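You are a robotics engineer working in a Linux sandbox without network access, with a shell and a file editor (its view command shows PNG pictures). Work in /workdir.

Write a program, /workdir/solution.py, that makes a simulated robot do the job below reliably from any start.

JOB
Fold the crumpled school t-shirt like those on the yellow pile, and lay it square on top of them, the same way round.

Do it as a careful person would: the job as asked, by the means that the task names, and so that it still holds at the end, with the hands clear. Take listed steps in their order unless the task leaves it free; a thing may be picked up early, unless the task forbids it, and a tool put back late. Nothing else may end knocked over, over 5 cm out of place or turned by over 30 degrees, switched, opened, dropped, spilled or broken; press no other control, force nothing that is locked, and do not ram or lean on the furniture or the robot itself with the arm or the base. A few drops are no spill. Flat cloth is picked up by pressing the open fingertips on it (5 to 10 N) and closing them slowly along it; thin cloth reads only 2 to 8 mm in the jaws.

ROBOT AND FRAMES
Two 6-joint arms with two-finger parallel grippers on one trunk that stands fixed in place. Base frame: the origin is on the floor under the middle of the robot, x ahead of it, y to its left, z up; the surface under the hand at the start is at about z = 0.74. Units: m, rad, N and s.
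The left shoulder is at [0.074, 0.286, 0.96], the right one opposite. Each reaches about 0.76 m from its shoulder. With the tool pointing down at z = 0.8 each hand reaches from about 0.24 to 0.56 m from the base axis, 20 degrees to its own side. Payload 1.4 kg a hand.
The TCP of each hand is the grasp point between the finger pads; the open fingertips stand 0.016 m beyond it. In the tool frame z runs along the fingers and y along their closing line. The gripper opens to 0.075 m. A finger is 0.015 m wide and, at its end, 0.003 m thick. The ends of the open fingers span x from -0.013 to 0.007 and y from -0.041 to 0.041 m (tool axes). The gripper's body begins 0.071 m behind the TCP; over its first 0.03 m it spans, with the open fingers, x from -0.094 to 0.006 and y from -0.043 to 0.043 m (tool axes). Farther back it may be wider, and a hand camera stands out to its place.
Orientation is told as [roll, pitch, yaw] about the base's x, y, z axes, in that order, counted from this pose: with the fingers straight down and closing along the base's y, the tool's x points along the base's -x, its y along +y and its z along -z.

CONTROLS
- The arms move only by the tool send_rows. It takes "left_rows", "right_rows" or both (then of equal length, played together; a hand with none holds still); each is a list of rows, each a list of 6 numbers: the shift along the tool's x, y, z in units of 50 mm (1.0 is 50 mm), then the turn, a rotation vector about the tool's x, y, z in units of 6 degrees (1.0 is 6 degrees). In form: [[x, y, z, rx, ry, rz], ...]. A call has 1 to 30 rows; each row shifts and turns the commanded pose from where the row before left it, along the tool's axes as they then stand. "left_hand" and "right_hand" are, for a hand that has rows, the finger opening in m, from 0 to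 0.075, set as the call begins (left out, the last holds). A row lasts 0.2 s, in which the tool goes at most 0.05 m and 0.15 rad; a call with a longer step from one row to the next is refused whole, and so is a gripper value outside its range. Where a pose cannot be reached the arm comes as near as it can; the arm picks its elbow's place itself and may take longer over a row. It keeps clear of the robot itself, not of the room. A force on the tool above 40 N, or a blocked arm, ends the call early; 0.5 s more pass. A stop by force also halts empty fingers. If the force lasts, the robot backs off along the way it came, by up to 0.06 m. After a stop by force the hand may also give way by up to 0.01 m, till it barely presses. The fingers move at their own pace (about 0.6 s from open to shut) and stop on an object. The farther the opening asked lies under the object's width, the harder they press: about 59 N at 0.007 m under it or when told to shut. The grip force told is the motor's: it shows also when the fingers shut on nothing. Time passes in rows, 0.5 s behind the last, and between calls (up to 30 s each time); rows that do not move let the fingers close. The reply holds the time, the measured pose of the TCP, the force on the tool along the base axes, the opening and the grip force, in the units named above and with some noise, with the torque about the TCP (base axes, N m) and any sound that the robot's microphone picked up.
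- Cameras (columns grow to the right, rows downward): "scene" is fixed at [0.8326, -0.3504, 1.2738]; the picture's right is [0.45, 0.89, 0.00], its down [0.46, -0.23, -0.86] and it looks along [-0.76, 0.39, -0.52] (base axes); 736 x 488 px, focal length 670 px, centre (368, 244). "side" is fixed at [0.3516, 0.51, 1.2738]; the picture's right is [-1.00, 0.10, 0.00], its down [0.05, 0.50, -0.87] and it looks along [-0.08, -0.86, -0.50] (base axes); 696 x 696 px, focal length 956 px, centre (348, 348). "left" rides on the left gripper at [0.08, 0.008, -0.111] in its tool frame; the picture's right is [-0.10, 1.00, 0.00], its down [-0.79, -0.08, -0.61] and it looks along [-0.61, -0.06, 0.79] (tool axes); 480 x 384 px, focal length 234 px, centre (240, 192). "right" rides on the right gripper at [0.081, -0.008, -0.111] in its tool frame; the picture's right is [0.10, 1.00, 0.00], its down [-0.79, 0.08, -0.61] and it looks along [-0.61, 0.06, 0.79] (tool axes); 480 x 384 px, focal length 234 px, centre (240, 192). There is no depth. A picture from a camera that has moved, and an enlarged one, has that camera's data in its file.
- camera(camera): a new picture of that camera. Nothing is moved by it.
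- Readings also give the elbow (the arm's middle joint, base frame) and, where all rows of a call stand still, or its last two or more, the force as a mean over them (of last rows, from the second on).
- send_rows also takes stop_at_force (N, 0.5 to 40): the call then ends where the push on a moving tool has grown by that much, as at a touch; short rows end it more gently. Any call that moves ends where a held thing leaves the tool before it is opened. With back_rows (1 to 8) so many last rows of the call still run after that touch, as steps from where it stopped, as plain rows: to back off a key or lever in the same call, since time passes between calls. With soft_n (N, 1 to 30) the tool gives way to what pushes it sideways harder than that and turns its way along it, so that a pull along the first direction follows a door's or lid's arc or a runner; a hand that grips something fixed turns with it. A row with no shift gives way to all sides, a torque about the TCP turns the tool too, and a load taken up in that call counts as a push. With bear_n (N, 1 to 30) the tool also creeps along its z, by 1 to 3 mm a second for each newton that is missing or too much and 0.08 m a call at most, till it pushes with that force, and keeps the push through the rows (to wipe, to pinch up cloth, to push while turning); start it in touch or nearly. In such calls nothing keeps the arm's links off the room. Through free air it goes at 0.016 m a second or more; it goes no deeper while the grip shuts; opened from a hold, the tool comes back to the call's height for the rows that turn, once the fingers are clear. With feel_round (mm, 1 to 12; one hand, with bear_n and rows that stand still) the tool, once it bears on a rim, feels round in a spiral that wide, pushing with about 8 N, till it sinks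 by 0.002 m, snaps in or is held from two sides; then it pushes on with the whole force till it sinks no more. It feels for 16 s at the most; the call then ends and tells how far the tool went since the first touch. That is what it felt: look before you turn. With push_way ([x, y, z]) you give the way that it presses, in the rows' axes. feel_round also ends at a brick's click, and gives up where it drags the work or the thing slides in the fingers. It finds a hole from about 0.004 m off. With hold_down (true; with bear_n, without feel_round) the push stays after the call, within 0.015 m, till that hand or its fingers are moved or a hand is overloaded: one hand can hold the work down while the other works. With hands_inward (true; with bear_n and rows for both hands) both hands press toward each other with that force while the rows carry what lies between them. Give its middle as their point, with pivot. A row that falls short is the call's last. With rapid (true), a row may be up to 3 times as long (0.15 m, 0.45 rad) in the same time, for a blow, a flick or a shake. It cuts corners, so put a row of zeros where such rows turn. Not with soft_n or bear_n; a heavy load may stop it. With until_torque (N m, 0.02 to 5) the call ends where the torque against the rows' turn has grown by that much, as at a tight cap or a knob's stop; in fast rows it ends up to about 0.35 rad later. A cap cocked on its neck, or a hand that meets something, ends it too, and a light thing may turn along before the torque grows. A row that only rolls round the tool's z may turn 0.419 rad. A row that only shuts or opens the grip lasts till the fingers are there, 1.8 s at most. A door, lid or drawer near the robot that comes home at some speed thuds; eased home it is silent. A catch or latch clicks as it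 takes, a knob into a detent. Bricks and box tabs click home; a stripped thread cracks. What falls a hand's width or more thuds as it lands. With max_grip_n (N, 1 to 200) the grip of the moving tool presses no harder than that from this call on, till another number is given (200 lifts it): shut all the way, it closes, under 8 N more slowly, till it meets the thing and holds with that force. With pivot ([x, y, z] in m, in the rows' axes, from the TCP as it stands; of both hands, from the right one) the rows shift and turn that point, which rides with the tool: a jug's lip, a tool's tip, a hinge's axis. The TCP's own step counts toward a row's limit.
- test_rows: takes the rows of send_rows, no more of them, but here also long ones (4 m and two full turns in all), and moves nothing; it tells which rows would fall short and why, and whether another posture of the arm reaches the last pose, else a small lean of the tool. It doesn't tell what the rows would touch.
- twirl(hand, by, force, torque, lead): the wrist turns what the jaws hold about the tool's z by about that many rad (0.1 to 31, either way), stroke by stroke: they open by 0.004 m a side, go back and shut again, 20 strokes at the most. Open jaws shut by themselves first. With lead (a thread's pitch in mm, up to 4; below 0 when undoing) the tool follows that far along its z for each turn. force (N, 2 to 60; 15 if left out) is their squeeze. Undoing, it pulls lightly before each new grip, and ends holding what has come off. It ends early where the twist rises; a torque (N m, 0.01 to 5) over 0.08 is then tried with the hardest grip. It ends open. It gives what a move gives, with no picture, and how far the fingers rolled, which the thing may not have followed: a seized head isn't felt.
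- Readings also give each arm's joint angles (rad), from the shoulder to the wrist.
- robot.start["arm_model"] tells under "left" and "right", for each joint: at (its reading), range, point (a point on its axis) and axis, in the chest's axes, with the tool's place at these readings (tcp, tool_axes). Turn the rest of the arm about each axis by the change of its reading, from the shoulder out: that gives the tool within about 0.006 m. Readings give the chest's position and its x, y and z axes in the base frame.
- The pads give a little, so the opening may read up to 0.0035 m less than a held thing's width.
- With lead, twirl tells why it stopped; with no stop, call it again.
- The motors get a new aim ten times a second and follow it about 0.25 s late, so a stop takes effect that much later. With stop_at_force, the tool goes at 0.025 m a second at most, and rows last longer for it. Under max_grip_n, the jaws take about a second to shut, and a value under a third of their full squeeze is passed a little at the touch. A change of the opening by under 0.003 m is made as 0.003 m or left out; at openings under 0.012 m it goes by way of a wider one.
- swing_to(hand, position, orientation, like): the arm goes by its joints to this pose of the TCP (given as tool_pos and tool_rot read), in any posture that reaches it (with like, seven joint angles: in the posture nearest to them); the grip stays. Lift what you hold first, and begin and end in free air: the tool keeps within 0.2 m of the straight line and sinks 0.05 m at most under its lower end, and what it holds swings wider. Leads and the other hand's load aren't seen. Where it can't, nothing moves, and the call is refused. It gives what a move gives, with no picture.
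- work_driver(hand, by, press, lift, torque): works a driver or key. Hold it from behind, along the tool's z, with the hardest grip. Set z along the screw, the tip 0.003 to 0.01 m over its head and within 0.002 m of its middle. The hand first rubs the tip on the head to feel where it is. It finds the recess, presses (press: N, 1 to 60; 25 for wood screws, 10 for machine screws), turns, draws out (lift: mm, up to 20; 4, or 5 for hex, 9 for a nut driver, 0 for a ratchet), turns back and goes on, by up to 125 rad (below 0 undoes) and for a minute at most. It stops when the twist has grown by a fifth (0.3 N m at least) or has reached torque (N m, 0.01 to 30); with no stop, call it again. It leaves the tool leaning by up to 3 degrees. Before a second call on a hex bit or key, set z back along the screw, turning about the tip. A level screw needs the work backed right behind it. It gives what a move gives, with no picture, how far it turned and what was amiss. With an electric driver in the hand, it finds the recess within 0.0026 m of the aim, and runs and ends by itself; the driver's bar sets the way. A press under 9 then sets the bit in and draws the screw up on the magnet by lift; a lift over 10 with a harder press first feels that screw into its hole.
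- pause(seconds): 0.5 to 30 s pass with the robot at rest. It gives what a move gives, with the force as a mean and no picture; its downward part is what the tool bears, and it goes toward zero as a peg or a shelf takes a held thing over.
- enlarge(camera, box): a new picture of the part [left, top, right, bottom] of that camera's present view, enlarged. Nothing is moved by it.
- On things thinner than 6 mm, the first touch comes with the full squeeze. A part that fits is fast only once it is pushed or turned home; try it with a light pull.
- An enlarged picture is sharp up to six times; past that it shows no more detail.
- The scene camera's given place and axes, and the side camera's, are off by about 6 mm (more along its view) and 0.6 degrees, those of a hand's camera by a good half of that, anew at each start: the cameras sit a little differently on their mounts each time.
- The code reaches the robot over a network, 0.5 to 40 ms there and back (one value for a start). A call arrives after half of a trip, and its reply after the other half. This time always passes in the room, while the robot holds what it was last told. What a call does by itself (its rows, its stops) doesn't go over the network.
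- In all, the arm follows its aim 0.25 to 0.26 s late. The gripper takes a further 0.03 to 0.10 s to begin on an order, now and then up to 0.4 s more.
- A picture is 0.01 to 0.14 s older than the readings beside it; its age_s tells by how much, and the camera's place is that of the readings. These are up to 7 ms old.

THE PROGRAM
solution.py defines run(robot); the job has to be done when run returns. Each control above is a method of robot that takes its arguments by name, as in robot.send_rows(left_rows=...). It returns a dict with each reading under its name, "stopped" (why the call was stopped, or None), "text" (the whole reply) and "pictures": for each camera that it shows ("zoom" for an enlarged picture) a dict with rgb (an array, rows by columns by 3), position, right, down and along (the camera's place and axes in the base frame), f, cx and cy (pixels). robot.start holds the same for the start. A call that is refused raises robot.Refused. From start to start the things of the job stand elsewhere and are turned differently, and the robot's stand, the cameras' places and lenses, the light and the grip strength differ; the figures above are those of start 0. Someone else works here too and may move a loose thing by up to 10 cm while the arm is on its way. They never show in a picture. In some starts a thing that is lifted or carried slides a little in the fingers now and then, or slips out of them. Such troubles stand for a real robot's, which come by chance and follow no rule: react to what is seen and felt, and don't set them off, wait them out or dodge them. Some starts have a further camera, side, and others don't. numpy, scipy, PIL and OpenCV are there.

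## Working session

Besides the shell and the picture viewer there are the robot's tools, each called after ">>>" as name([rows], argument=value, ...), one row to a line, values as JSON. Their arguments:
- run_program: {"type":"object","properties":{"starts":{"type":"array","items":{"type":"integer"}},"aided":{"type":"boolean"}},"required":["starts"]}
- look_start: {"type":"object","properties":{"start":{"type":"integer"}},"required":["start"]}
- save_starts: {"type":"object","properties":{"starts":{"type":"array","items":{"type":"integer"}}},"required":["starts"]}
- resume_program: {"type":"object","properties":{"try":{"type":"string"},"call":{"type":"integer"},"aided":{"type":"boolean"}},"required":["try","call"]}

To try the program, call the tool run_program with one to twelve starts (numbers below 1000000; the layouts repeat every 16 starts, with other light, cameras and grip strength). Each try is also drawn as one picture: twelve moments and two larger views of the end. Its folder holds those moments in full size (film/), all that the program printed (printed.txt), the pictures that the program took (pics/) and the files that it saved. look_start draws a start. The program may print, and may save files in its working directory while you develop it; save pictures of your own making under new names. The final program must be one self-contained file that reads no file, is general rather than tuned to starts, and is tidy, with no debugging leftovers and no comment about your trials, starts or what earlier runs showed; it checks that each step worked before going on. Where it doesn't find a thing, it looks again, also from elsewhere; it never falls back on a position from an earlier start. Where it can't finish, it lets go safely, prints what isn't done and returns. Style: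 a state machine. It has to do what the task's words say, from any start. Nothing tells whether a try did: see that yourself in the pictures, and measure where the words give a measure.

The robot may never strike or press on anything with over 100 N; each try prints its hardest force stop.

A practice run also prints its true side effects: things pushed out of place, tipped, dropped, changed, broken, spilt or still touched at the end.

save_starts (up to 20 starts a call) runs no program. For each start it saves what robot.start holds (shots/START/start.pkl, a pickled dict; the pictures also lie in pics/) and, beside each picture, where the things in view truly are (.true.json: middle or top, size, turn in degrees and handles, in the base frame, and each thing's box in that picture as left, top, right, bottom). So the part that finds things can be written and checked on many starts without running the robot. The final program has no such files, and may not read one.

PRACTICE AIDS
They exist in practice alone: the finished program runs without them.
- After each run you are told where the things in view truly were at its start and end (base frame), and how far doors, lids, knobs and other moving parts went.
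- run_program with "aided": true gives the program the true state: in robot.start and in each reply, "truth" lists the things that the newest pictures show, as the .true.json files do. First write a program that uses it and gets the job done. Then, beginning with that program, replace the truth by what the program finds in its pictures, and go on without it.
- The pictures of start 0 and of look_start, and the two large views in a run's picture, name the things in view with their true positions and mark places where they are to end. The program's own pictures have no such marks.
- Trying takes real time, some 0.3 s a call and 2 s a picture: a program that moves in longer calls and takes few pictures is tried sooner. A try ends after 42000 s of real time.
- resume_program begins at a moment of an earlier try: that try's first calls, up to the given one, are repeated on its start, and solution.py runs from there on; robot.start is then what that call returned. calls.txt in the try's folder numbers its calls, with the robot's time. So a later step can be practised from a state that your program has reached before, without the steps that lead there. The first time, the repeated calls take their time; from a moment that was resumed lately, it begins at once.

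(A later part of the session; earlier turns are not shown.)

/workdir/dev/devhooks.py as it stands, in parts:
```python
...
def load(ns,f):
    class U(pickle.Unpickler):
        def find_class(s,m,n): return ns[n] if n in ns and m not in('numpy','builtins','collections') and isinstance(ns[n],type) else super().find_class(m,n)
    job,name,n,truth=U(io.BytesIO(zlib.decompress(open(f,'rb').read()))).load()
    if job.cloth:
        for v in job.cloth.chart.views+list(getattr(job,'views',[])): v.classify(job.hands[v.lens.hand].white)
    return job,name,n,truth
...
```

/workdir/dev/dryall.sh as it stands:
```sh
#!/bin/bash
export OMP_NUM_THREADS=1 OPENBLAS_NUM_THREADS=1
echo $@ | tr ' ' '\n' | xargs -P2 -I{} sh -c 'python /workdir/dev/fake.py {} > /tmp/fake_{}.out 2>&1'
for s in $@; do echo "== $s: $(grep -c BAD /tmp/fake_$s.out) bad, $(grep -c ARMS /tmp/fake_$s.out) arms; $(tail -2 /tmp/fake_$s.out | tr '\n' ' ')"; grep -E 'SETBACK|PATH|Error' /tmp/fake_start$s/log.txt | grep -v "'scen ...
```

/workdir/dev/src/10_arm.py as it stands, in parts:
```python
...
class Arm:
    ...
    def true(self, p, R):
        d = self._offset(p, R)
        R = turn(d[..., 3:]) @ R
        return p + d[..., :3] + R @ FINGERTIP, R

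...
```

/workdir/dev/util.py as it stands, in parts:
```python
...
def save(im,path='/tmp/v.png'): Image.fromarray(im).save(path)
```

```bash
cd /workdir; time dev/dryall.sh 4 12; for s in 4 12; do grep -vE '^   ' /tmp/fake_start$s/log.txt | grep -v truth | cut -c1-200 | head -70; done
```

```text
== 4: 0 bad, 0 arms; recover the shirt is not folded robot time 118 cpu 25 
[62 74s 14] SETBACK take_corners the shirt is out of reach
[81 87s 18] SETBACK take_corners the shirt is out of reach
[100 104s 22] SETBACK take_corners the shirt is out of reach
[119 118s 26] SETBACK take_corners the shirt is out of reach
PATH survey take_tip start_afresh trail trail try_span lay_down take_corners ! recover take_corners ! recover take_corners ! recover take_corners !
== 12: 0 bad, 0 arms; recover the folded shirt is not on the pile robot time 247 cpu 49 
[154 204s 33] SETBACK stage the folded shirt is out of reach
[173 218s 39] SETBACK stage the folded shirt is out of reach
[192 233s 44] SETBACK stage the folded shirt is out of reach
[211 247s 49] SETBACK stage the folded shirt is out of reach
PATH survey take_tip start_afresh trail trail try_span lay_down take_corners spread lay_down take_hem lay_flat first_side second_side roll stage stage stage stage ! recover stage ! recover stage ! recover stage !
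[0 0s 0] STATE survey
[27 19s 7] pile [0.715 0.306] [-0.  1.] 0.7806592396182402 0.21252164188225253 0.1791467952943249 [-0.036  0.   ] 1.0014558755698084
[30 22s 9] STATE take_stock
[30 22s 9] stock 0.185 0.215 [0.052 0.185] [0.643 0.766] False
[30 22s 9] STATE take_tip
[34 27s 10] STATE start_afresh
[34 27s 10] STATE trail
[38 37s 10] trail left [0.36 0.35] [0.259 0.966] tip [-0.15   0.002]
[43 44s 10] STATE trail
[46 54s 11] trail left [0.36 0.35] [0.259 0.966] tip [-0.15   0.002]
[50 58s 11] STATE try_span
[53 64s 12] taut 0.454
[53 64s 12] STATE lay_down
[53 64s 12] spread 0.454 [0.345 0.38 ] [0.985 0.174]
[62 74s 13] STATE take_stock
[62 74s 14] stock 0.565 0.649 [0.614 0.612] [-0.643 -0.766] False
[62 74s 14] STATE take_corners
[62 74s 14] SETBACK take_corners the shirt is out of reach
[62 74s 14] STATE recover
[69 80s 15] pile [0.715 0.306] [-0.  1.] 0.7803306743397398 0.2125337187776397 0.17914471629291256 [-0.036  0.   ] 1.0029864572308522
[81 87s 17] STATE take_stock
[81 87s 18] stock 0.576 0.66 [0.614 0.612] [-0.643 -0.766] False
[81 87s 18] STATE take_corners
[81 87s 18] SETBACK take_corners the shirt is out of reach
[81 87s 18] STATE recover
[88 95s 19] pile [0.715 0.306] [0. 1.] 0.779137872516588 0.21251121084504 0.18123385299494224 [-0.036 -0.001] 0.9987997799407426
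[100 104s 21] STATE take_stock
[100 104s 22] stock 0.57 0.655 [0.615 0.611] [-0.643 -0.766] False
[100 104s 22] STATE take_corners
[100 104s 22] SETBACK take_corners the shirt is out of reach
[100 104s 22] STATE recover
[107 109s 23] pile [0.716 0.306] [0. 1.] 0.7797663226858561 0.21254338720325314 0.17919671819936514 [-0.036 -0.   ] 1.0094762465973424
[119 118s 25] STATE take_stock
[119 118s 26] stock 0.57 0.655 [0.615 0.611] [-0.643 -0.766] False
[119 118s 26] STATE take_corners
[119 118s 26] SETBACK take_corners the shirt is out of reach
[119 118s 26] END recover the shirt is not folded
PATH survey take_tip start_afresh trail trail try_span lay_down take_corners ! recover take_corners ! recover take_corners ! recover take_corners !
[0 0s 0] STATE survey
[27 18s 7] pile [ 0.687 -0.253] [0.708 0.706] 0.7803836813409086 0.21512990960690337 0.17694630611135911 [-0.035 -0.   ] 1.0061355131598613
[30 20s 9] STATE take_stock
[30 20s 9] stock 0.189 0.22 [ 0.188 -0.1  ] [0.643 0.766] False
[30 20s 9] STATE take_tip
[34 25s 10] STATE start_afresh
[34 25s 10] STATE trail
[37 34s 10] trail left [0.405 0.125] [0.5   0.866] tip [-0.151  0.001]
[42 41s 10] STATE trail
[45 50s 11] trail left [0.405 0.125] [0.5   0.866] tip [-0.151  0.001]
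[49 55s 11] STATE try_span
[52 59s 12] taut 0.448
[52 59s 12] STATE lay_down
[52 59s 12] spread 0.448 [0.45  0.125] [ 0.985 -0.174]
[58 69s 13] STATE take_stock
[58 69s 13] stock 0.569 0.65 [ 0.722 -0.044] [-0.643  0.766] False
[58 69s 13] STATE take_corners
[62 74s 13] STATE spread
[65 80s 14] taut 0.448
[65 80s 14] STATE lay_down
[65 80s 14] spread 0.448 [0.45  0.125] [ 0.985 -0.174]
[71 89s 15] STATE take_stock
[71 89s 15] stock 0.85 0.974 [0.294 0.149] [ 0.985 -0.174] False
[71 89s 16] STATE take_hem
[71 89s 16] pair -2.87 1 span 0.27654643230943693
[75 94s 16] STATE lay_flat
[75 94s 16] lay site [0.27 0.11] [ 0.94  -0.342] 0.14
[85 108s 18] STATE take_stock
[85 108s 18] stock 0.976 0.864 [0.27 0.11] [ 0.94  -0.342] [0.279 0.   ]
[85 108s 18] lay [0.27  0.111] [ 0.939 -0.343] [0.005 0.002] [ 4.  3.  1.  1.  2.  0.  3.  2.  2.  3.  3.  3.  5.  5.  4.  5.  2.  2.  1.  2. -2.  0. -1.  2.  1. -2.  2.  1.  1.  0.  2.  3.  2.  2.  3
[85 108s 18] STATE first_side
[85 108s 20] first [(np.float64(11.0), -1, array([0.435, 0.26 ]), -100), (np.float64(22.5), -1, array([0.585, 0.185]), -150)]
[85 108s 20]   grasps [('left', array([0.264, 0.022]), array([-0.351, -0.082,  0.03 ])), ('right', array([ 0.593, -0.098]), array([-0.089,  0.435, -0.039]))]
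[99 128s 22] STATE take_stock
[99 128s 22] half 0.962 1 [0.438 0.262] [-0.174 -0.985] [ 0.283 -0.003]
[99 128s 22] STATE second_side
[99 128s 22] second [0.434 0.261] [-0.168 -0.986] [0.088 0.089] [0.083 0.081] 0.007
[99 128s 22] tuck 0.3 [('left', array([0.511, 0.223]), array([-1.74,  0.  ,  0.  ])), ('right', array([ 0.451, -0.122]), array([1.402, 0.   , 0.   ]))]
[110 142s 23] STATE take_stock
[110 142s 23] packet [0.398 0.052] [-0.17  -0.985] [0.42  0.181 0.996 0.004] [0.069 0.   ] 0.7411345159800108
[110 142s 23] STATE roll
[110 142s 24] roll 2.9 [('left', array([0.476, 0.052]), array([-0.171,  0.43 , -0.074])), ('right', array([0.325, 0.078]), array([ 2.971,  0.43 , -0.074]))]
[125 166s 25] pile [ 0.686 -0.253] [0.708 0.706] 0.7811510350978768 0.21508777307722854 0.17675180420978337 [-0.035 -0.   ] 1.0003905617431053
[128 169s 26] STATE take_stock
[128 169s 26] packet [0.415 0.138] [-0.149 -0.989] [0.22  0.182 1.    0.001] [-0.035  0.001] 0.7432924912629504
[128 169s 26] STATE stage
[128 169s 27] shove left 4.59 8 13 [-2.443  0.053  0.045] [-0.333  0.792 -0.274] hold [ 0.031 -0.01 ] [0.709 0.091 0.74 ] 2.58 [0.149 0.482]
[136 182s 28] STATE take_stock
[136 182s 28] packet [0.677 0.091] [0.916 0.4  ] [0.218 0.181 1.    0.002] [-0.034  0.   ] 0.7415849997392047
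[136 182s 28] STATE stage
[136 182s 29] shove left 3.96 4 13 [-0.524  0.484 -0.279] [-0.365  0.717 -0.274] hold [-0.021  0.034] [0.692 0.09  0.74 ] 0.45 [ 0.106 -0.236]
[145 194s 30] STATE take_stock
[145 194s 30] packet [0.727 0.079] [0.834 0.552] [0.217 0.181 1.    0.002] [-0.035  0.003] 0.7493450246249606
[145 194s 30] STATE stage
[145 194s 31] shove left 5.77 2 13 [-0.349  0.722 -0.263] [-0.317  0.73  -0.239] hold [-0.024  0.042] [0.695 0.085 0.74 ] 0.28 [ 0.029 -0.213]
[154 204s 32] STATE take_stock
[154 204s 32] packet [0.737 0.071] [0.801 0.598] [0.219 0.18  1.001 0.001] [-0.034  0.002] 0.7498268385098235
[154 204s 32] STATE stage
[154 204s 33] shove left 5.73 1 13 [-0.349  0.722 -0.263] [-0.349  0.722 -0.263] hold [-0.023  0.042] [0.694 0.091 0.74 ] 0.22 [ 0.014 -0.202]
[154 204s 33] SETBACK stage the folded shirt is out of reach
[154 204s 33] STATE recover
[161 210s 34] pile [ 0.686 -0.253] [0.708 0.706] 0.7808120923690085 0.21508129111261837 0.17685648250881428 [-0.035  0.   ] 1.004034841469873
[173 218s 37] STATE take_stock
[173 218s 38] packet [0.737 0.07 ] [0.805 0.594] [0.218 0.18  1.001 0.002] [-0.033 -0.001] 0.7434910606322398
[173 218s 38] STATE stage
[173 218s 39] shove left 5.72 1 13 [-0.349  0.722 -0.263] [-0.349  0.722 -0.263] hold [-0.023  0.042] [0.694 0.09  0.74 ] 0.23 [ 0.016 -0.201]
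[173 218s 39] SETBACK stage the folded shirt is out of reach
[173 218s 39] STATE recover
[180 224s 40] pile [ 0.687 -0.254] [0.708 0.706] 0.7806288409843332 0.2150928697615459 0.17804980193853773 [-0.035  0.001] 0.998400854608262
[192 233s 43] STATE take_stock
real	0m49.446s
user	1m11.448s
sys	0m4.078s
```

```bash
cd /workdir; python - <<'E'
from PIL import Image
import glob
ims=[]
for s in (4,12,13,14):
    f=sorted(glob.glob(f'shots/{s}/pics/*scene.png'))[0]; ims.append(Image.open(f).convert('RGB').resize((736,488)))
W=Image.new('RGB',(1472,976))
for k,i in enumerate(ims): W.paste(i,(736*(k%2),488*(k//2)))
W.save('/tmp/v.png')
import json
for s in (4,12,13,14):
    seen={}
    for f in glob.glob(f'shots/{s}/pics/*.true.json'):
        d=json.load(open(f)); d=d if isinstance(d,list) else d.get('things',d)
        for t in d: seen[t['name']+str(t.get('centre'))]={k:v for k,v in t.items() if k in('name','centre','size','yaw','top','middle')}
    print(s); [print('  ',v) for v in seen.values()]
E
```

```text
4
   {'name': 'yellow school t-shirt', 'centre': [0.343, 0.374, 0.77]}
12
   {'name': 'yellow school t-shirt', 'centre': [0.502, 0.113, 0.77]}
13
   {'name': 'yellow school t-shirt', 'centre': [0.356, 0.339, 0.77]}
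14
   {'name': 'yellow school t-shirt', 'centre': [0.43, 0.334, 0.77]}
```

View /tmp/v.png

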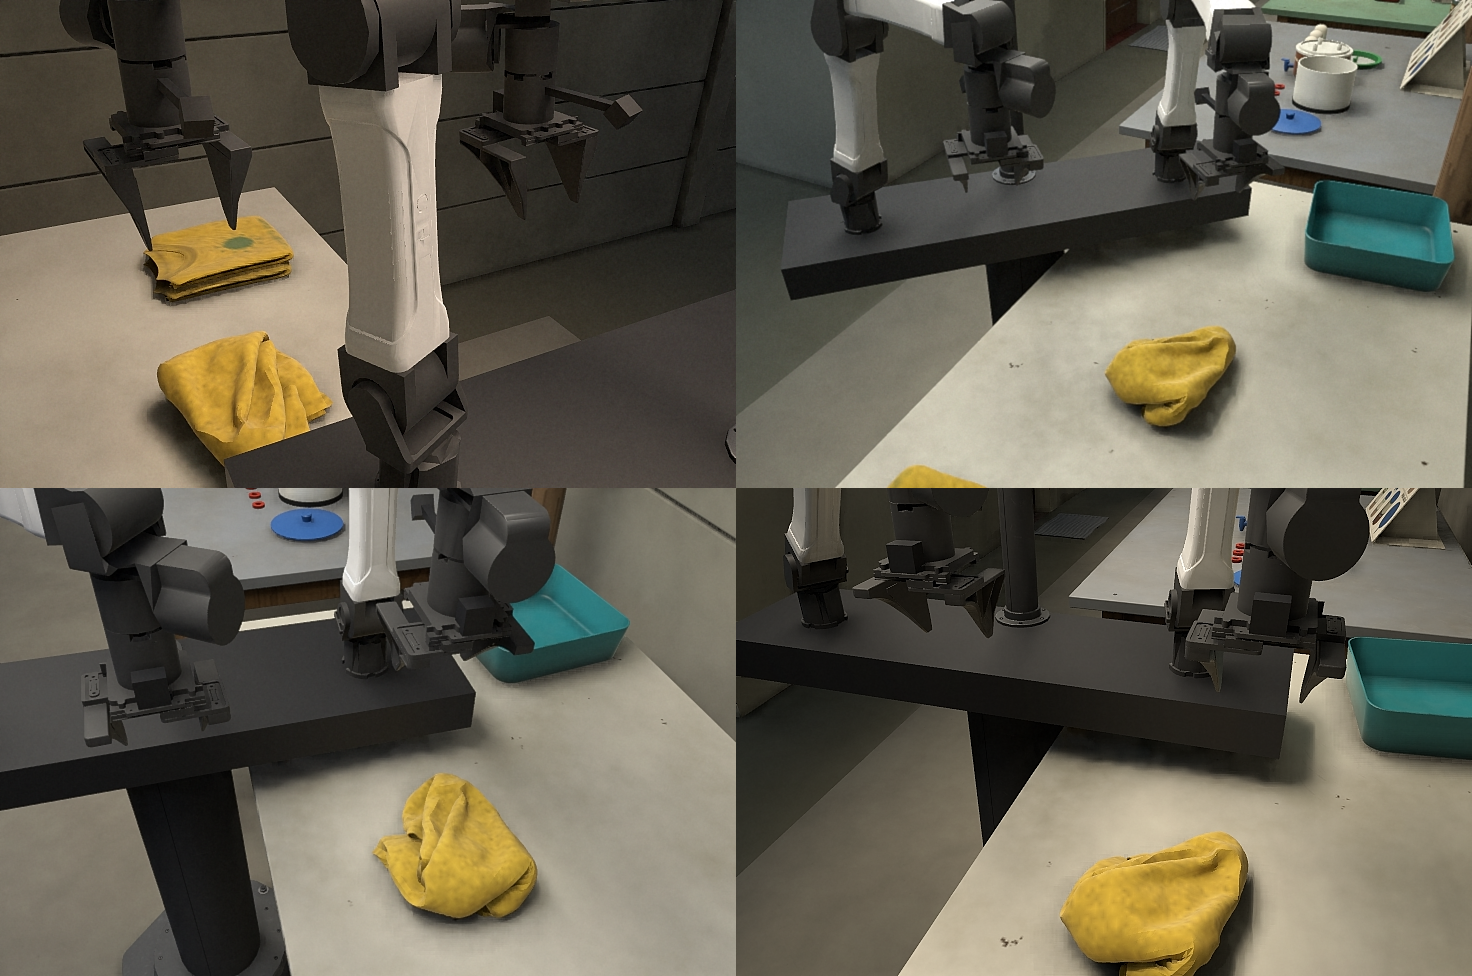

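```bash
cd /workdir; for f in runs/028*start{16,17,22,23,24,25}/log.txt; do echo == $f; sed -n '/STATE stack/,$p' $f | grep -E 'on pile|shove|stacked truth|\] stack|END' | cut -c1-250; done
```

```text
== runs/028_start16/log.txt
[198 363s 7827] stack right 0.12 [-1.632  0.     0.   ] [ 0.502 -0.456] [ 0.251 -0.464]
[212 383s 8158] on pile [ 0.326 -0.479  0.797] pile [ 0.35  -0.464] 0.0 shift [-0.002  0.017] 0.123 0.031
[212 383s 8158] stacked truth [[0.441, -0.452, 0.795], [0.426, -0.537, 0.79], [0.41, -0.44, 0.804], [0.396, -0.483, 0.787]] [0.463, -0.496, 0.783] 0.28 0.818 {0.77: [0.355, -0.465, -89.0], 0.75: [0.365, -0.461, -91.0]}
[212 383s 8159] shove right 0.0 4 4 [-0.524  0.     0.   ] [-0.321  0.     0.   ] hold [0.05  0.006] [ 0.399 -0.446  0.78 ] 0.2 [-0.003  0.025]
[223 399s 8330] on pile [ 0.33  -0.467  0.8  ] pile [ 0.35  -0.464] 0.0 shift [-0.005  0.006] 0.035 0.012
[223 399s 8330] stacked truth [[0.443, -0.438, 0.792], [0.43, -0.529, 0.787], [0.408, -0.422, 0.797], [0.397, -0.469, 0.786]] [0.468, -0.471, 0.783] 0.29 0.817 {0.77: [0.355, -0.465, -89.0], 0.75: [0.365, -0.461, -91.0]}
[226 402s 8339] END None None
== runs/028_start17/log.txt
[168 331s 7897] stack right 0.75 [-1.422  0.103 -0.69 ] [ 0.514 -0.714] [ 0.255 -0.718]
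[182 352s 8209] on pile [ 0.333 -0.696  0.808] pile [ 0.374 -0.711] 0.0 shift [ 0.019 -0.01 ] -0.018 0.023
[182 352s 8209] stacked truth [[0.474, -0.676, 0.783], [0.434, -0.725, 0.788], [0.402, -0.641, 0.801], [0.401, -0.741, 0.794]] [0.475, -0.672, 0.791] 0.27 0.826 {0.77: [0.355, -0.715, -89.0], 0.75: [0.365, -0.71, -91.0]}
[182 352s 8210] shove right 0.02 4 4 [-0.873  0.135 -0.16 ] [-0.908  0.129 -0.165] hold [0.003 0.007] [ 0.384 -0.707  0.782] -0.04 [ 0.026 -0.013]
[193 366s 8402] on pile [ 0.345 -0.696  0.804] pile [ 0.351 -0.712] -0.035 shift [-0.016 -0.01 ] -0.07 0.026
[193 366s 8402] stacked truth [[0.476, -0.676, 0.78], [0.435, -0.725, 0.786], [0.409, -0.642, 0.8], [0.405, -0.743, 0.795]] [0.48, -0.676, 0.786] 0.28 0.824 {0.77: [0.355, -0.715, -89.0], 0.75: [0.365, -0.711, -91.0]}
[193 366s 8403] shove right 0.06 4 4 [-0.873  0.224 -0.267] [-1.013  0.148 -0.237] hold [ 0.018 -0.028] [ 0.362 -0.746  0.782] -0.14 [-0.022 -0.014]
[204 381s 8499] on pile [ 0.342 -0.7    0.805] pile [ 0.351 -0.71 ] -0.018 shift [-0.011 -0.004] 0.035 0.016
[204 381s 8499] stacked truth [[0.476, -0.684, 0.779], [0.432, -0.73, 0.787], [0.41, -0.65, 0.8], [0.4, -0.749, 0.795]] [0.476, -0.69, 0.783] 0.28 0.824 {0.77: [0.355, -0.715, -89.0], 0.75: [0.365, -0.711, -91.0]}
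[207 384s 8508] END None None
== runs/028_start22/log.txt
[155 292s 7089] stack right 0.14 [-1.597 -0.005 -0.174] [ 0.543 -0.516] [ 0.305 -0.516]
[169 313s 7486] on pile [ 0.377 -0.518  0.801] pile [ 0.399 -0.516] 0.0 shift [-0.001 -0.004] -0.018 0.006
[169 313s 7486] stacked truth [[0.488, -0.473, 0.792], [0.494, -0.543, 0.791], [0.434, -0.458, 0.8], [0.443, -0.515, 0.787]] [0.509, -0.522, 0.784] 0.27 0.813 {0.77: [0.403, -0.515, -89.0], 0.75: [0.414, -0.511, -91.0]}
[172 316s 7498] END None None
== runs/028_start23/log.txt
[140 258s 5264] stack right 0.12 [-1.545  0.     0.   ] [ 0.555 -0.403] [ 0.298 -0.422]
[154 279s 5538] on pile [ 0.377 -0.422  0.8  ] pile [ 0.398 -0.416] 0.0 shift [-0.002  0.007] 0.018 0.009
[154 279s 5538] stacked truth [[0.484, -0.377, 0.789], [0.475, -0.446, 0.788], [0.456, -0.381, 0.796], [0.435, -0.45, 0.789]] [0.518, -0.406, 0.779] 0.28 0.822 {0.77: [0.399, -0.414, -90.0], 0.75: [0.415, -0.411, -91.0]}
[157 282s 5547] END None None
== runs/028_start24/log.txt
[123 217s 4448] stack right 0.21 [-1.545  0.     0.   ] [ 0.553 -0.306] [ 0.302 -0.321]
[137 240s 4898] on pile [ 0.383 -0.308  0.798] pile [ 0.4   -0.315] 0.0 shift [-0.004 -0.002] 0.123 0.018
[137 240s 4898] stacked truth [[0.487, -0.251, 0.789], [0.478, -0.363, 0.792], [0.456, -0.289, 0.791], [0.454, -0.338, 0.787]] [0.521, -0.31, 0.783] 0.3 0.818 {0.77: [0.405, -0.315, -89.0], 0.75: [0.415, -0.311, -91.0]}
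[137 240s 4898] shove right 0.0 4 4 [-0.  0.  0.] [0.203 0.    0.   ] hold [-0.055  0.042] [ 0.335 -0.283  0.782] 0.2 [-0.008 -0.004]
[148 254s 5081] on pile [ 0.38  -0.31   0.797] pile [ 0.4   -0.315] 0.0 shift [-0.002 -0.001] 0.087 0.011
[148 254s 5081] stacked truth [[0.485, -0.25, 0.79], [0.478, -0.363, 0.791], [0.454, -0.288, 0.791], [0.453, -0.337, 0.788]] [0.516, -0.306, 0.783] 0.3 0.816 {0.77: [0.405, -0.315, -89.0], 0.75: [0.415, -0.311, -91.0]}
[151 257s 5090] END None None
== runs/028_start25/log.txt
[132 245s 5662] stack right 0.06 [1.518 0.    0.   ] [ 0.442 -0.096] [ 0.199 -0.113]
[146 271s 6752] on pile [ 0.274 -0.13   0.795] pile [ 0.3  -0.11] 0.0 shift [0.009 0.013] 0.192 0.037
[146 271s 6752] stacked truth [[0.358, -0.106, 0.791], [0.362, -0.16, 0.784], [0.337, -0.067, 0.796], [0.35, -0.11, 0.794]] [0.4, -0.164, 0.783] 0.28 0.819 {0.77: [0.304, -0.115, -89.0], 0.75: [0.314, -0.111, -91.0]}
[146 271s 6753] shove right 0.0 4 4 [0.349 0.    0.   ] [0.622 0.    0.   ] hold [ 0.05  -0.041] [ 0.359 -0.14   0.779] 0.27 [0.013 0.02 ]
[157 286s 6999] on pile [ 0.284 -0.125  0.797] pile [ 0.307 -0.107] 0.0 shift [0.012 0.008] 0.053 0.02
[157 286s 6999] stacked truth [[0.362, -0.09, 0.791], [0.373, -0.14, 0.784], [0.335, -0.054, 0.798], [0.354, -0.094, 0.794]] [0.408, -0.144, 0.783] 0.27 0.818 {0.77: [0.304, -0.115, -89.0], 0.75: [0.314, -0.111, -91.0]}
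[157 286s 7000] shove right 0.0 4 4 [0.524 0.    0.   ] [0.629 0.    0.   ] hold [ 0.016 -0.025] [ 0.332 -0.127  0.779] 0.11 [0.019 0.012]
[168 300s 7236] on pile [ 0.288 -0.123  0.796] pile [ 0.299 -0.105] 0.0 shift [0.001 0.008] 0.035 0.011
[168 300s 7236] stacked truth [[0.363, -0.088, 0.791], [0.376, -0.136, 0.784], [0.336, -0.053, 0.799], [0.355, -0.093, 0.794]] [0.409, -0.142, 0.783] 0.28 0.818 {0.77: [0.304, -0.115, -89.0], 0.75: [0.314, -0.111, -91.0]}
[171 304s 7252] END None None
```

```bash
cd /workdir; python - <<'E'
from PIL import Image
import glob
ims=[]
for s in (16,17,22,23,24,25):
    f=sorted(glob.glob(f'runs/028*start{s}/s*_end_scene.jpg'))
    if f: ims.append(Image.open(f[-1]).resize((560,420)))
W=Image.new('RGB',(1680,840))
for k,i in enumerate(ims): W.paste(i,(560*(k%3),420*(k//3)))
W.save('/tmp/v.png')
E
```

```text
(no output)
```

View /tmp/v.png

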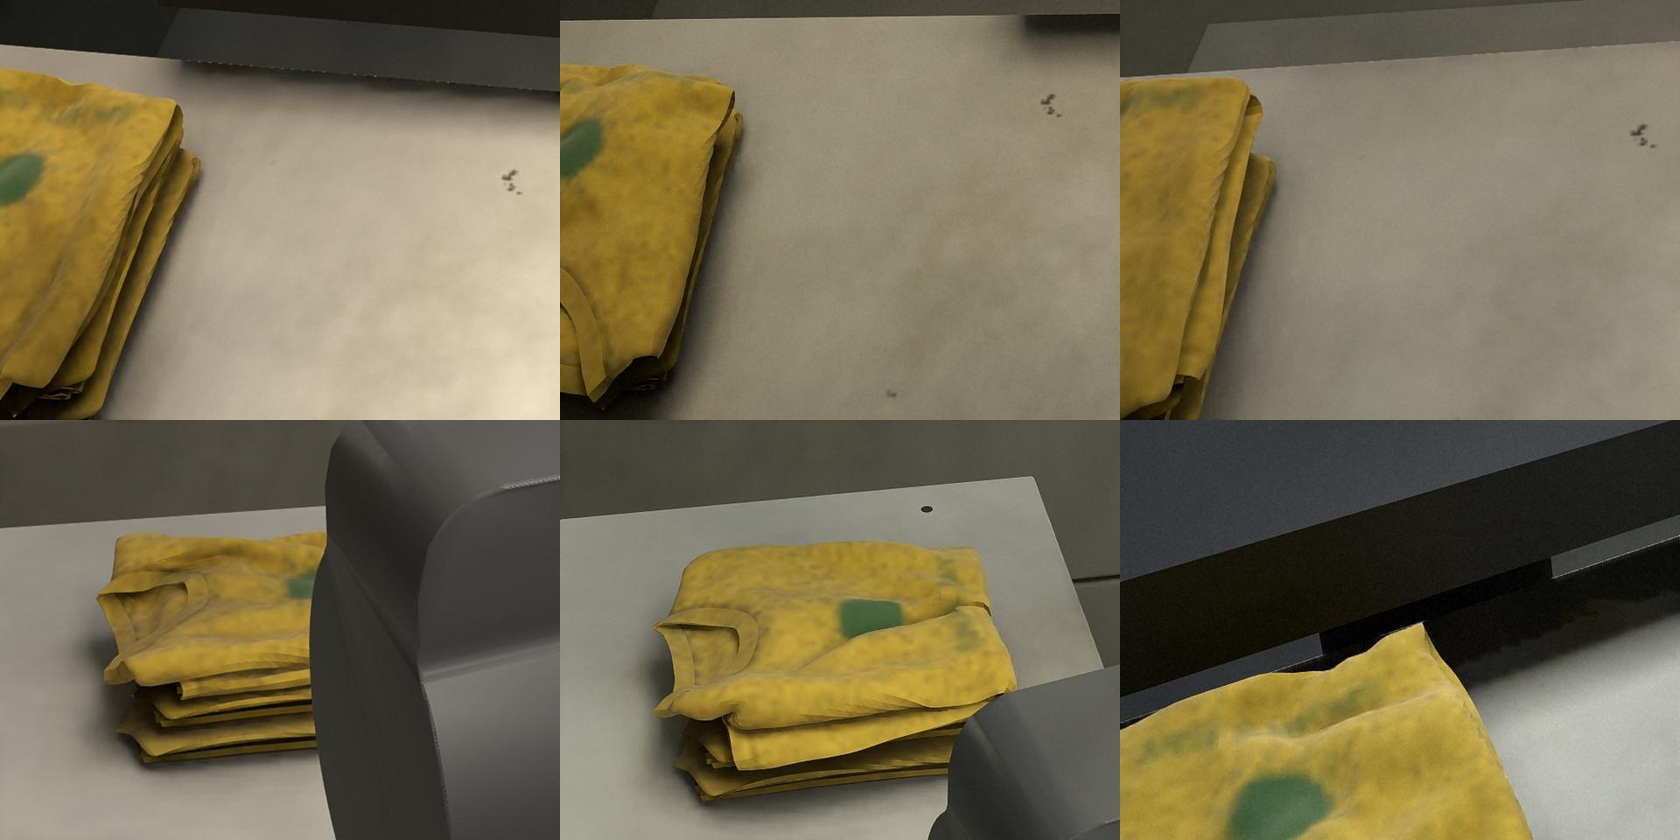

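```bash
cd /workdir; for f in runs/028*start{16,17,22,23,24,25}/log.txt runs/026*/log.txt; do echo == $f $(grep -E '(packet|stacked|first|stock) truth' $f | sed -E 's/^\[[^]]*\] ([a-z]*) truth .*\] ([0-9.]*) ([0-9.]*) \{.*/\1:\3/' | tail -7 | tr '\n' ' '); done; grep -E '"name"' -A12 shots/0/pics/000_side.true.json | head -80
```

```text
== runs/028_start16/log.txt first:0.764 packet:0.776 packet:0.769 packet:0.779 packet:0.778 stacked:0.818 stacked:0.817
== runs/028_start17/log.txt first:0.764 packet:0.775 packet:0.8 packet:0.792 stacked:0.826 stacked:0.824 stacked:0.824
== runs/028_start22/log.txt stock:0.78 stock:0.768 first:0.768 packet:0.771 packet:0.781 packet:0.781 stacked:0.813
== runs/028_start23/log.txt stock:0.774 first:0.76 packet:0.769 packet:0.778 packet:0.776 packet:0.775 stacked:0.822
== runs/028_start24/log.txt stock:0.78 first:0.781 packet:0.776 packet:0.783 packet:0.778 stacked:0.818 stacked:0.816
== runs/028_start25/log.txt packet:0.771 packet:0.781 packet:0.78 packet:0.777 stacked:0.819 stacked:0.818 stacked:0.818
== runs/026_start0/log.txt stock:0.769 first:0.773 packet:0.772 packet:0.783 packet:0.781 stacked:0.833 stacked:0.831
== runs/026_start1/log.txt stock:0.768 stock:0.778 stock:0.777 stock:0.77 stock:0.791 stock:0.776 stock:0.789
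== runs/026_start10/log.txt packet:0.792 packet:0.787 packet:0.787 packet:0.787 packet:0.787 packet:0.787 packet:0.787
== runs/026_start11/log.txt stock:0.769 first:0.774 packet:0.772 packet:0.796 stock:0.796 stock:0.779 stock:0.778
== runs/026_start15/log.txt packet:0.782 packet:0.778 stacked:0.817 stacked:0.818 stacked:0.818 stacked:0.818 stacked:0.818
== runs/026_start2/log.txt packet:0.773 packet:0.791 packet:0.79 packet:0.79 packet:0.79 stacked:0.82 stacked:0.821
== runs/026_start3/log.txt stock:0.782 stock:0.805 stock:0.805 stock:0.832 stock:0.832 stock:0.827 stock:0.83
== runs/026_start5/log.txt stock:0.818
== runs/026_start6/log.txt stock:0.768 stock:0.769 stock:0.783 first:0.773 packet:0.774 packet:0.774 packet:0.774
== runs/026_start7/log.txt stock:0.77 first:0.771 packet:0.771 packet:0.778 packet:0.778 stacked:0.815 stacked:0.814
== runs/026_start8/log.txt stock:0.779 stock:0.781 first:0.783 packet:0.784 packet:0.791 packet:0.789 stacked:0.833
== runs/026_start9/log.txt packet:0.773 packet:0.773 packet:0.773 packet:0.773 stock:0.773 stock:0.776 stock:0.787
{"time_s": 0.0, "things": [{"name": "yellow school t-shirt", "centre": [0.441, -0.003, 0.77], "corners": [[0.333, 0.01, 0.742], [0.394, -0.091, 0.775], [0.53, -0.048, 0.79], [0.451, 0.125, 0.758]], "top_z": 0.818, "own_corners": [[0.405, 0.003, 0.741], [0.405, 0.061, 0.742], [0.392, 0.022, 0.763], [0.475, 0.002, 0.741]], "lies_open": 0.21, "neck": [0.464, 0.065, 0.743], "box": [29, 498, 303, 696]}, {"name": "folded school t-shirt", "centre": [0.355, -0.465, 0.771], "size": [0.189, 0.229, 0.021], "yaw": -89.0, "tilt": 0, "foot_top_z": [0.761, 0.782], "box": [161, 268, 340, 350]}, {"name": "folded school t-shirt", "centre": [0.365, -0.461, 0.75], "size": [0.189, 0.229, 0.021], "yaw": -91.0, "tilt": 0, "foot_top_z":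 [0.738, 0.762], "box": [156, 305, 239, 369]}]}
```

```bash
cd /workdir; python - <<'E'
from PIL import Image
import glob,pickle,numpy as np
ims=[]
for s in (16,22,23,24,25,17):
    f=sorted(glob.glob(f'runs/028*start{s}/m*_stacked.pkl'))[0]
    d=pickle.load(open(f,'rb')); t=d['truth']; c=np.mean([t['own_corners'][2],t['own_corners'][3]],0)+[-0.05,0,0]
    for v in d['views'][:3]:
        l=(c-v['position'])@v['axes'].T; u=v['centre']+v['f']*l[:2]/l[2]; h=v['f']*0.17/l[2]
        ims.append(Image.fromarray(v['rgb']).crop((int(u[0]-h),int(u[1]-h),int(u[0]+h),int(u[1]+h))).resize((300,300),Image.LANCZOS))
W=Image.new('RGB',(1800,900))
for k,i in enumerate(ims): W.paste(i,(300*(k//3),300*(k%3)))
W.save('/tmp/v.png')
E
```

```text
(no output)
```

View /tmp/v.png

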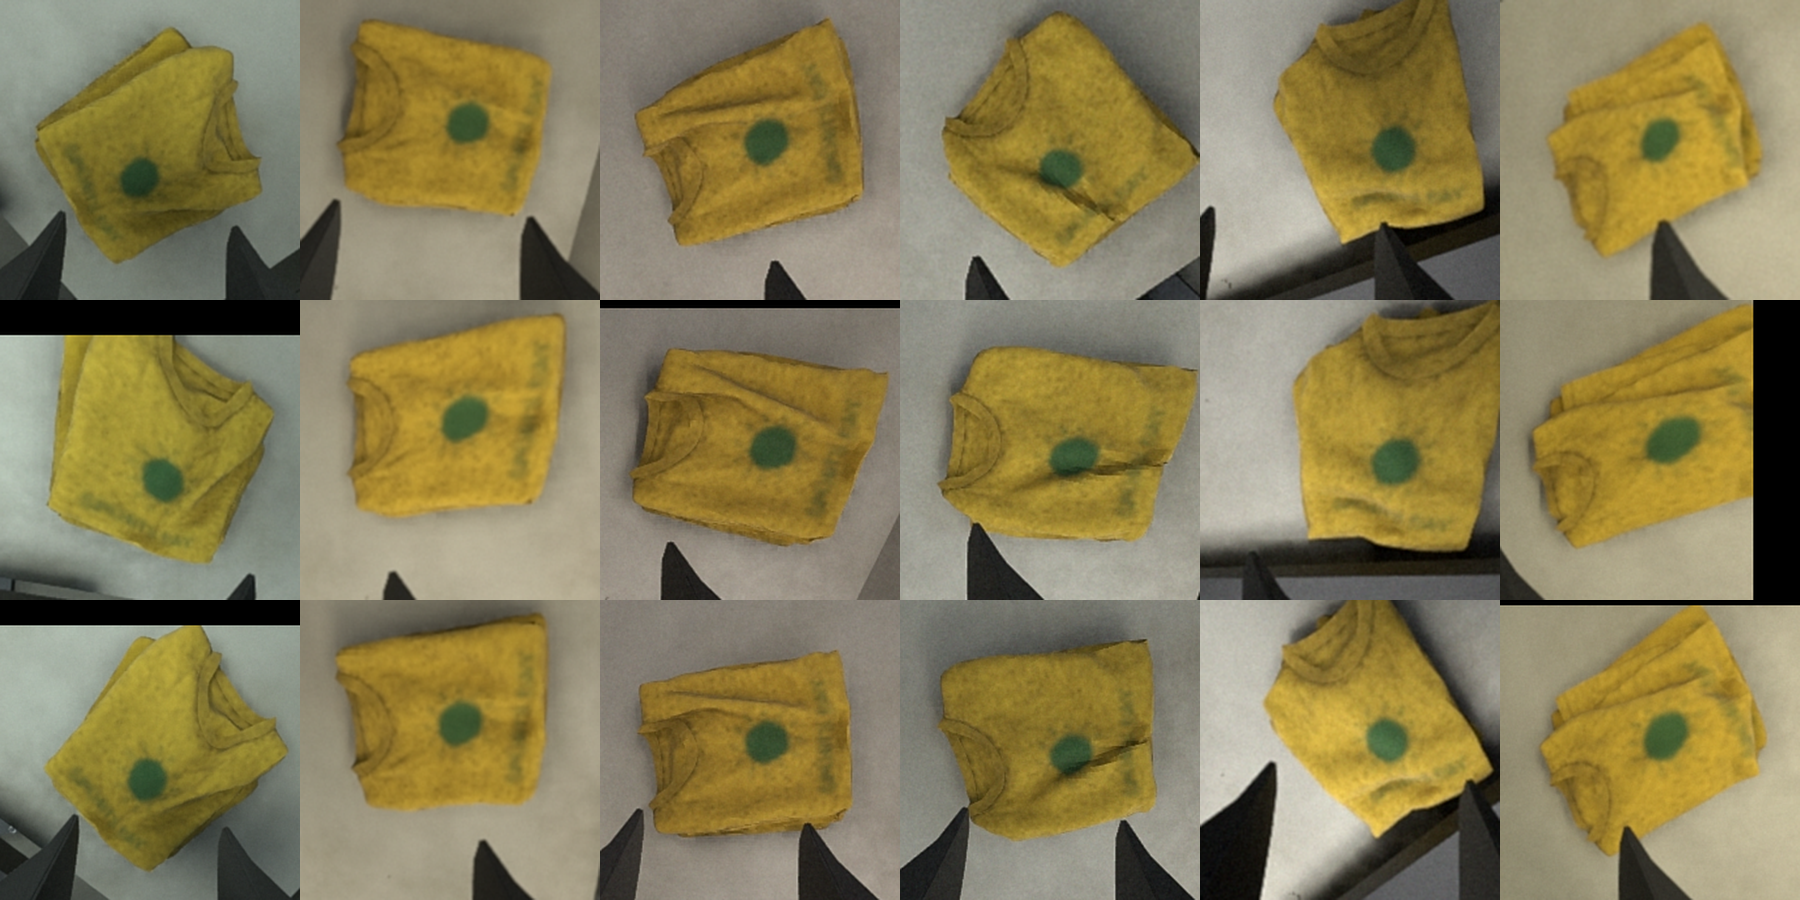

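```bash
cd /workdir; sed -n '/STATE first_side/,/STATE second_side/p' runs/028*start25/log.txt | cut -c1-270; echo; sed -n '/STATE second_side/,/SETBACK/p' runs/028*start21/log.txt | cut -c1-270 | head -34
```

```text
[75 125s 2689] STATE first_side
[75 125s 2691] first [(np.float64(13.4), -1, array([0.585, 0.035]), 140), (np.float64(13.0), -1, array([0.57 , 0.005]), 130)]
[75 125s 2691]   grasps [('right', array([0.26, 0.1 ]), array([ 0.031, -0.174, -0.005])), ('left', array([0.61 , 0.111]), array([-0.231,  0.68 , -0.16 ]))]
   76 130.8s dt6.1 real19 l n13 tip[0.611 0.115 0.809] lag[ 1.  4. -1.] F[-4.8, 1.6, 1.2] w0.0399 | r n13 tip[0.26  0.101 0.812] lag[-0.  1.  2.] F[0.2, -0.5, 0.6] w0.0399 ['rapid', 'left_hand', 'right_hand'] 
   77 131.9s dt1.1 real13 l n3 tip[0.613 0.112 0.748] lag[3. 1. 3.] F[-5.7, 1.9, 4.4] w0.0399 | r n3 tip[0.259 0.101 0.746] lag[-1.  1.  1.] F[1.5, 1.9, 2.0] w0.0399 [] 
   78 132.9s dt1.0 real29 l n2 tip[0.616 0.11  0.748] lag[ 5. -1.  2.] F[-6.6, 1.4, 6.4] w0.0399 | r n2 tip[0.257 0.102 0.745] lag[-3.  1. -0.] F[-2.7, -4.1, 5.4] w0.0399 ['bear_n'] 
   79 138.4s dt5.5 real239 l n1 tip[0.618 0.11  0.748] lag[ 8. -1.  6.] F[-2.0, 1.1, 4.9] w0.0042 | r n1 tip[0.256 0.102 0.745] lag[-4.  1.  6.] F[-0.3, -0.9, 4.9] w0.0038 ['max_grip_n', 'right_hand', 'left_hand'] 
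   80 143.2s dt4.8 real179 l n20 tip[0.117 0.108 1.121] lag[ 6. -1.  1.] F[1.8, 0.1, -3.5] w0.0042 | r n20 tip[ 0.332 -0.153  1.12 ] lag[-4.  5. -0.] F[-4.0, 0.1, -3.0] w0.0038 [] 
   81 147.6s dt4.4 real164 l n17 tip[0.398 0.339 0.758] lag[ 3. -8. -0.] F[3.8, -1.5, -1.0] w0.0042 | r n17 tip[0.629 0.072 0.761] lag[10. -8.  3.] F[2.8, 6.2, -0.3] w0.0038 [] 
   82 153.1s dt5.5 real298 l n1 tip[0.392 0.343 0.756] lag[-3. -1. -2.] F[2.1, 0.0, -1.1] w0.0255 | r n1 tip[0.633 0.066 0.761] lag[  9. -10.   2.] F[2.1, 2.4, 0.1] w0.0247 ['right_hand', 'left_hand'] 
   83 154.8s dt1.7 real58 l n5 tip[0.41  0.364 0.845] lag[-3.  0. -3.] F[-2.4, -0.2, -1.4] w0.0251 | r n5 tip[0.648 0.084 0.848] lag[  9. -11.   0.] F[2.5, 2.0, -1.0] w0.0247 [] 
   84 158.5s dt3.7 real14 l n14 tip[0.375 0.154 1.092] lag[ 0. -2. -1.] F[0.8, -1.0, -0.5] w0.0749 | r n14 tip[ 0.373 -0.045  1.166] lag[1. 3. 3.] F[-1.0, -0.2, -1.0] w0.0749 ['rapid', 'left_hand', 'right_hand'] 
[86 158s 3707] STATE take_stock
[86 158s 3708] half 0.902 1 [0.592 0.017] [-0.643  0.766] [ 0.289 -0.002]
[86 158s 3708] STATE second_side

[121 206s 4642] STATE second_side
[121 206s 4642] second [0.438 0.154] [-0.355 -0.935] [0.085 0.081] [0.077 0.081] 0.011
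[121 206s 4642] first truth [[0.582, 0.098, 0.743], [0.418, 0.157, 0.742], [0.363, -0.165, 0.75], [0.536, -0.246, 0.751]] [0.276, -0.231, 0.742] 0.73 0.763 {0.77: [0.405, -0.665, -89.0], 0.75: [0.415, -0.66, -91.0]}
[121 206s 4642] tuck 0.27 [('left', array([0.501, 0.103]), array([-1.934,  0.   ,  0.   ])), ('right', array([ 0.381, -0.225]), array([1.208, 0.   , 0.   ]))]
   122 212.0s dt5.9 real12 l n19 tip[0.502 0.102 0.812] lag[ 1. -1.  2.] F[-6.6, 3.7, 0.6] w0.0398 | r n19 tip[ 0.38  -0.224  0.809] lag[-1.  2. -1.] F[-3.3, -0.4, 1.3] w0.0396 ['rapid', 'left_hand', 'right_hand'] 
   123 213.1s dt1.1 real10 l n3 tip[0.502 0.103 0.747] lag[ 1. -0.  2.] F[-4.7, 2.7, 1.7] w0.0398 | r n3 tip[ 0.381 -0.224  0.745] lag[-0.  1.  0.] F[-2.4, -0.3, 0.2] w0.0396 [] 
   124 214.0s dt0.9 real23 l n2 tip[0.502 0.104 0.743] lag[ 0.  1. -2.] F[-0.8, 0.5, 4.2] w0.0398 | r n2 tip[ 0.38  -0.224  0.742] lag[-1.  1. -3.] F[-0.5, 0.7, 0.6] w0.0396 ['bear_n'] 
   125 219.5s dt5.5 real176 l n1 tip[0.503 0.105 0.743] lag[1. 2. 6.] F[-0.1, -0.5, 3.5] w0.0029 | r n1 tip[ 0.38  -0.225  0.741] lag[-1.  1.  5.] F[0.3, -0.8, -0.7] w0.0002 ['max_grip_n', 'left_hand', 'right_hand'] 
[125 220s 4863] SETBACK second_side the fingers shut on nothing
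[142 240s 4998] STATE second_side
[142 240s 4998] second [0.426 0.16 ] [-0.322 -0.947] [0.068 0.08 ] [0.103 0.091] 0.013
[142 240s 4998] first truth [[0.569, 0.112, 0.742], [0.425, 0.16, 0.742], [0.363, -0.164, 0.75], [0.537, -0.239, 0.751]] [0.277, -0.23, 0.742] 0.7 0.763 {0.77: [0.405, -0.665, -89.0], 0.75: [0.415, -0.66, -91.0]}
[142 240s 4998] tuck 0.27 [('left', array([0.515, 0.103]), array([-1.898,  0.   ,  0.   ])), ('right', array([ 0.391, -0.224]), array([1.243, 0.   , 0.   ]))]
   143 243.4s dt3.3 real7 l n8 tip[0.516 0.104 0.813] lag[1. 1. 3.] F[0.9, -0.5, 0.6] w0.04 | r n8 tip[ 0.391 -0.224  0.81 ] lag[-0.  0. -0.] F[-0.8, -0.3, 2.4] w0.0403 ['rapid', 'left_hand', 'right_hand'] 
   144 244.5s dt1.1 real9 l n3 tip[0.515 0.102 0.745] lag[ 0. -1.  0.] F[-0.5, 0.5, 1.5] w0.04 | r n3 tip[ 0.389 -0.225  0.746] lag[-2. -1.  1.] F[-3.9, -1.0, 1.4] w0.0403 [] 
   145 245.4s dt0.9 real26 l n2 tip[0.515 0.103 0.743] lag[ 0. -0. -2.] F[1.8, -1.6, 5.8] w0.04 | r n2 tip[ 0.389 -0.225  0.742] lag[-2. -0. -3.] F[-0.2, -0.1, 1.2] w0.0403 ['bear_n'] 
   146 251.0s dt5.6 real167 l n1 tip[0.516 0.103 0.743] lag[ 1. -0.  6.] F[0.9, -0.9, 5.9] w0.0031 | r n1 tip[ 0.389 -0.225  0.742] lag[-2. -0.  5.] F[0.1, -0.5, 0.4] w0.0 ['max_grip_n', 'left_hand', 'right_hand'] 
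[146 251s 5207] SETBACK second_side the fingers shut on nothing
[163 271s 5333] STATE second_side
[163 271s 5333] second [0.427 0.16 ] [-0.327 -0.945] [0.069 0.078] [0.1   0.091] 0.013
[163 271s 5333] first truth [[0.57, 0.111, 0.743], [0.425, 0.161, 0.742], [0.364, -0.164, 0.75], [0.538, -0.237, 0.751]] [0.277, -0.23, 0.742] 0.7 0.762 {0.77: [0.405, -0.665, -89.0], 0.75: [0.415, -0.66, -91.0]}
[163 271s 5333] tuck 0.27 [('left', array([0.513, 0.104]), array([-1.904,  0.   ,  0.   ])), ('right', array([ 0.39 , -0.224]), array([1.238, 0.   , 0.   ]))]
   164 274.6s dt3.7 real8 l n8 tip[0.514 0.106 0.81 ] lag[ 1.  2. -0.] F[-6.9, 3.5, -0.6] w0.0396 | r n8 tip[ 0.389 -0.226  0.811] lag[-0. -2.  1.] F[-3.8, -1.8, -0.6] w0.0403 ['rapid', 'left_hand', 'right_hand'] 
   165 275.7s dt1.1 real9 l n3 tip[0.512 0.103 0.747] lag[-1. -1.  2.] F[0.8, -1.1, 0.6] w0.0396 | r n3 tip[ 0.389 -0.223  0.747] lag[-1.  1.  2.] F[-0.3, -0.8, 2.3] w0.0403 [] 
   166 276.6s dt0.9 real25 l n2 tip[0.512 0.103 0.743] lag[-1. -1. -2.] F[0.2, -0.4, 5.0] w0.0396 | r n2 tip[ 0.388 -0.224  0.742] lag[-1.  0. -3.] F[-1.4, -0.9, 2.2] w0.0403 ['bear_n'] 
   167 282.2s dt5.6 real190 l n1 tip[0.512 0.104 0.743] lag[-1.  0.  6.] F[0.5, 0.0, 4.6] w0.0029 | r n1 tip[ 0.389 -0.224  0.742] lag[-1.  0.  6.] F[-0.7, -0.3, 1.2] w0.0009 ['max_grip_n', 'left_hand', 'right_hand'] 
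   168 284.0s dt1.8 real101 l n6 tip[0.372 0.153 0.908] lag[1. 0. 0.] F[4.8, -2.1, -0.6] w0.0029 | r n6 tip[ 0.247 -0.175  0.913] lag[-1.  0.  5.] F[2.2, 1.6, -0.6] w0.0009 [] 
   169 286.2s dt2.2 real145 l n7 tip[0.497 0.108 0.759] lag[-2. -1.  1.] F[-6.6, 3.0, 1.1] w0.0029 | r n7 tip[ 0.377 -0.219  0.758] lag[2. 0. 1.] F[-4.6, -0.4, 2.3] w0.0009 [] 
   170 288.0s dt1.8 real95 l n1 tip[0.497 0.108 0.759] lag[-1. -1.  1.] F[1.6, 0.2, -0.1] w0.0249 | r n1 tip[ 0.377 -0.219  0.759] lag[1. 0. 0.] F[-3.2, -0.9, 1.4] w0.0249 ['left_hand', 'right_hand'] 
   171 289.6s dt1.6 real38 l n5 tip[0.519 0.103 0.847] lag[-3.  2. -1.] F[-1.9, 0.7, -1.0] w0.0249 | r n5 tip[ 0.398 -0.227  0.849] lag[-1.  1.  1.] F[-2.6, -1.0, -0.5] w0.0249 [] 
   172 292.2s dt2.6 real10 l n9 tip[ 0.328 -0.008  1.192] lag[-1. -1.  1.] F[0.2, -1.8, 2.1] w0.0748 | r n9 tip[ 0.292 -0.155  1.097] lag[-2. -3. -1.] F[0.8, 1.5, 3.4] w0.075 ['rapid', 'left_hand', 'right_hand'] 
   175 294.5s dt2.3 real8 l n5 tip[0.295 0.065 1.177] lag[-0. -2.  2.] F[0.3, -0.7, 2.6] w0.0748 | r n5 tip[ 0.272 -0.122  1.166] lag[-0.  1.  0.] F[-0.1, 0.5, -2.2] w0.075 ['rapid', 'left_hand', 'right_hand'] 
[177 294s 5968] STATE take_stock
[177 294s 5969] packet [ 0.393 -0.033] [-0.276 -0.961] [0.39  0.229 0.831 0.025] [ 0.064 -0.067] 0.7698119137725541
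```

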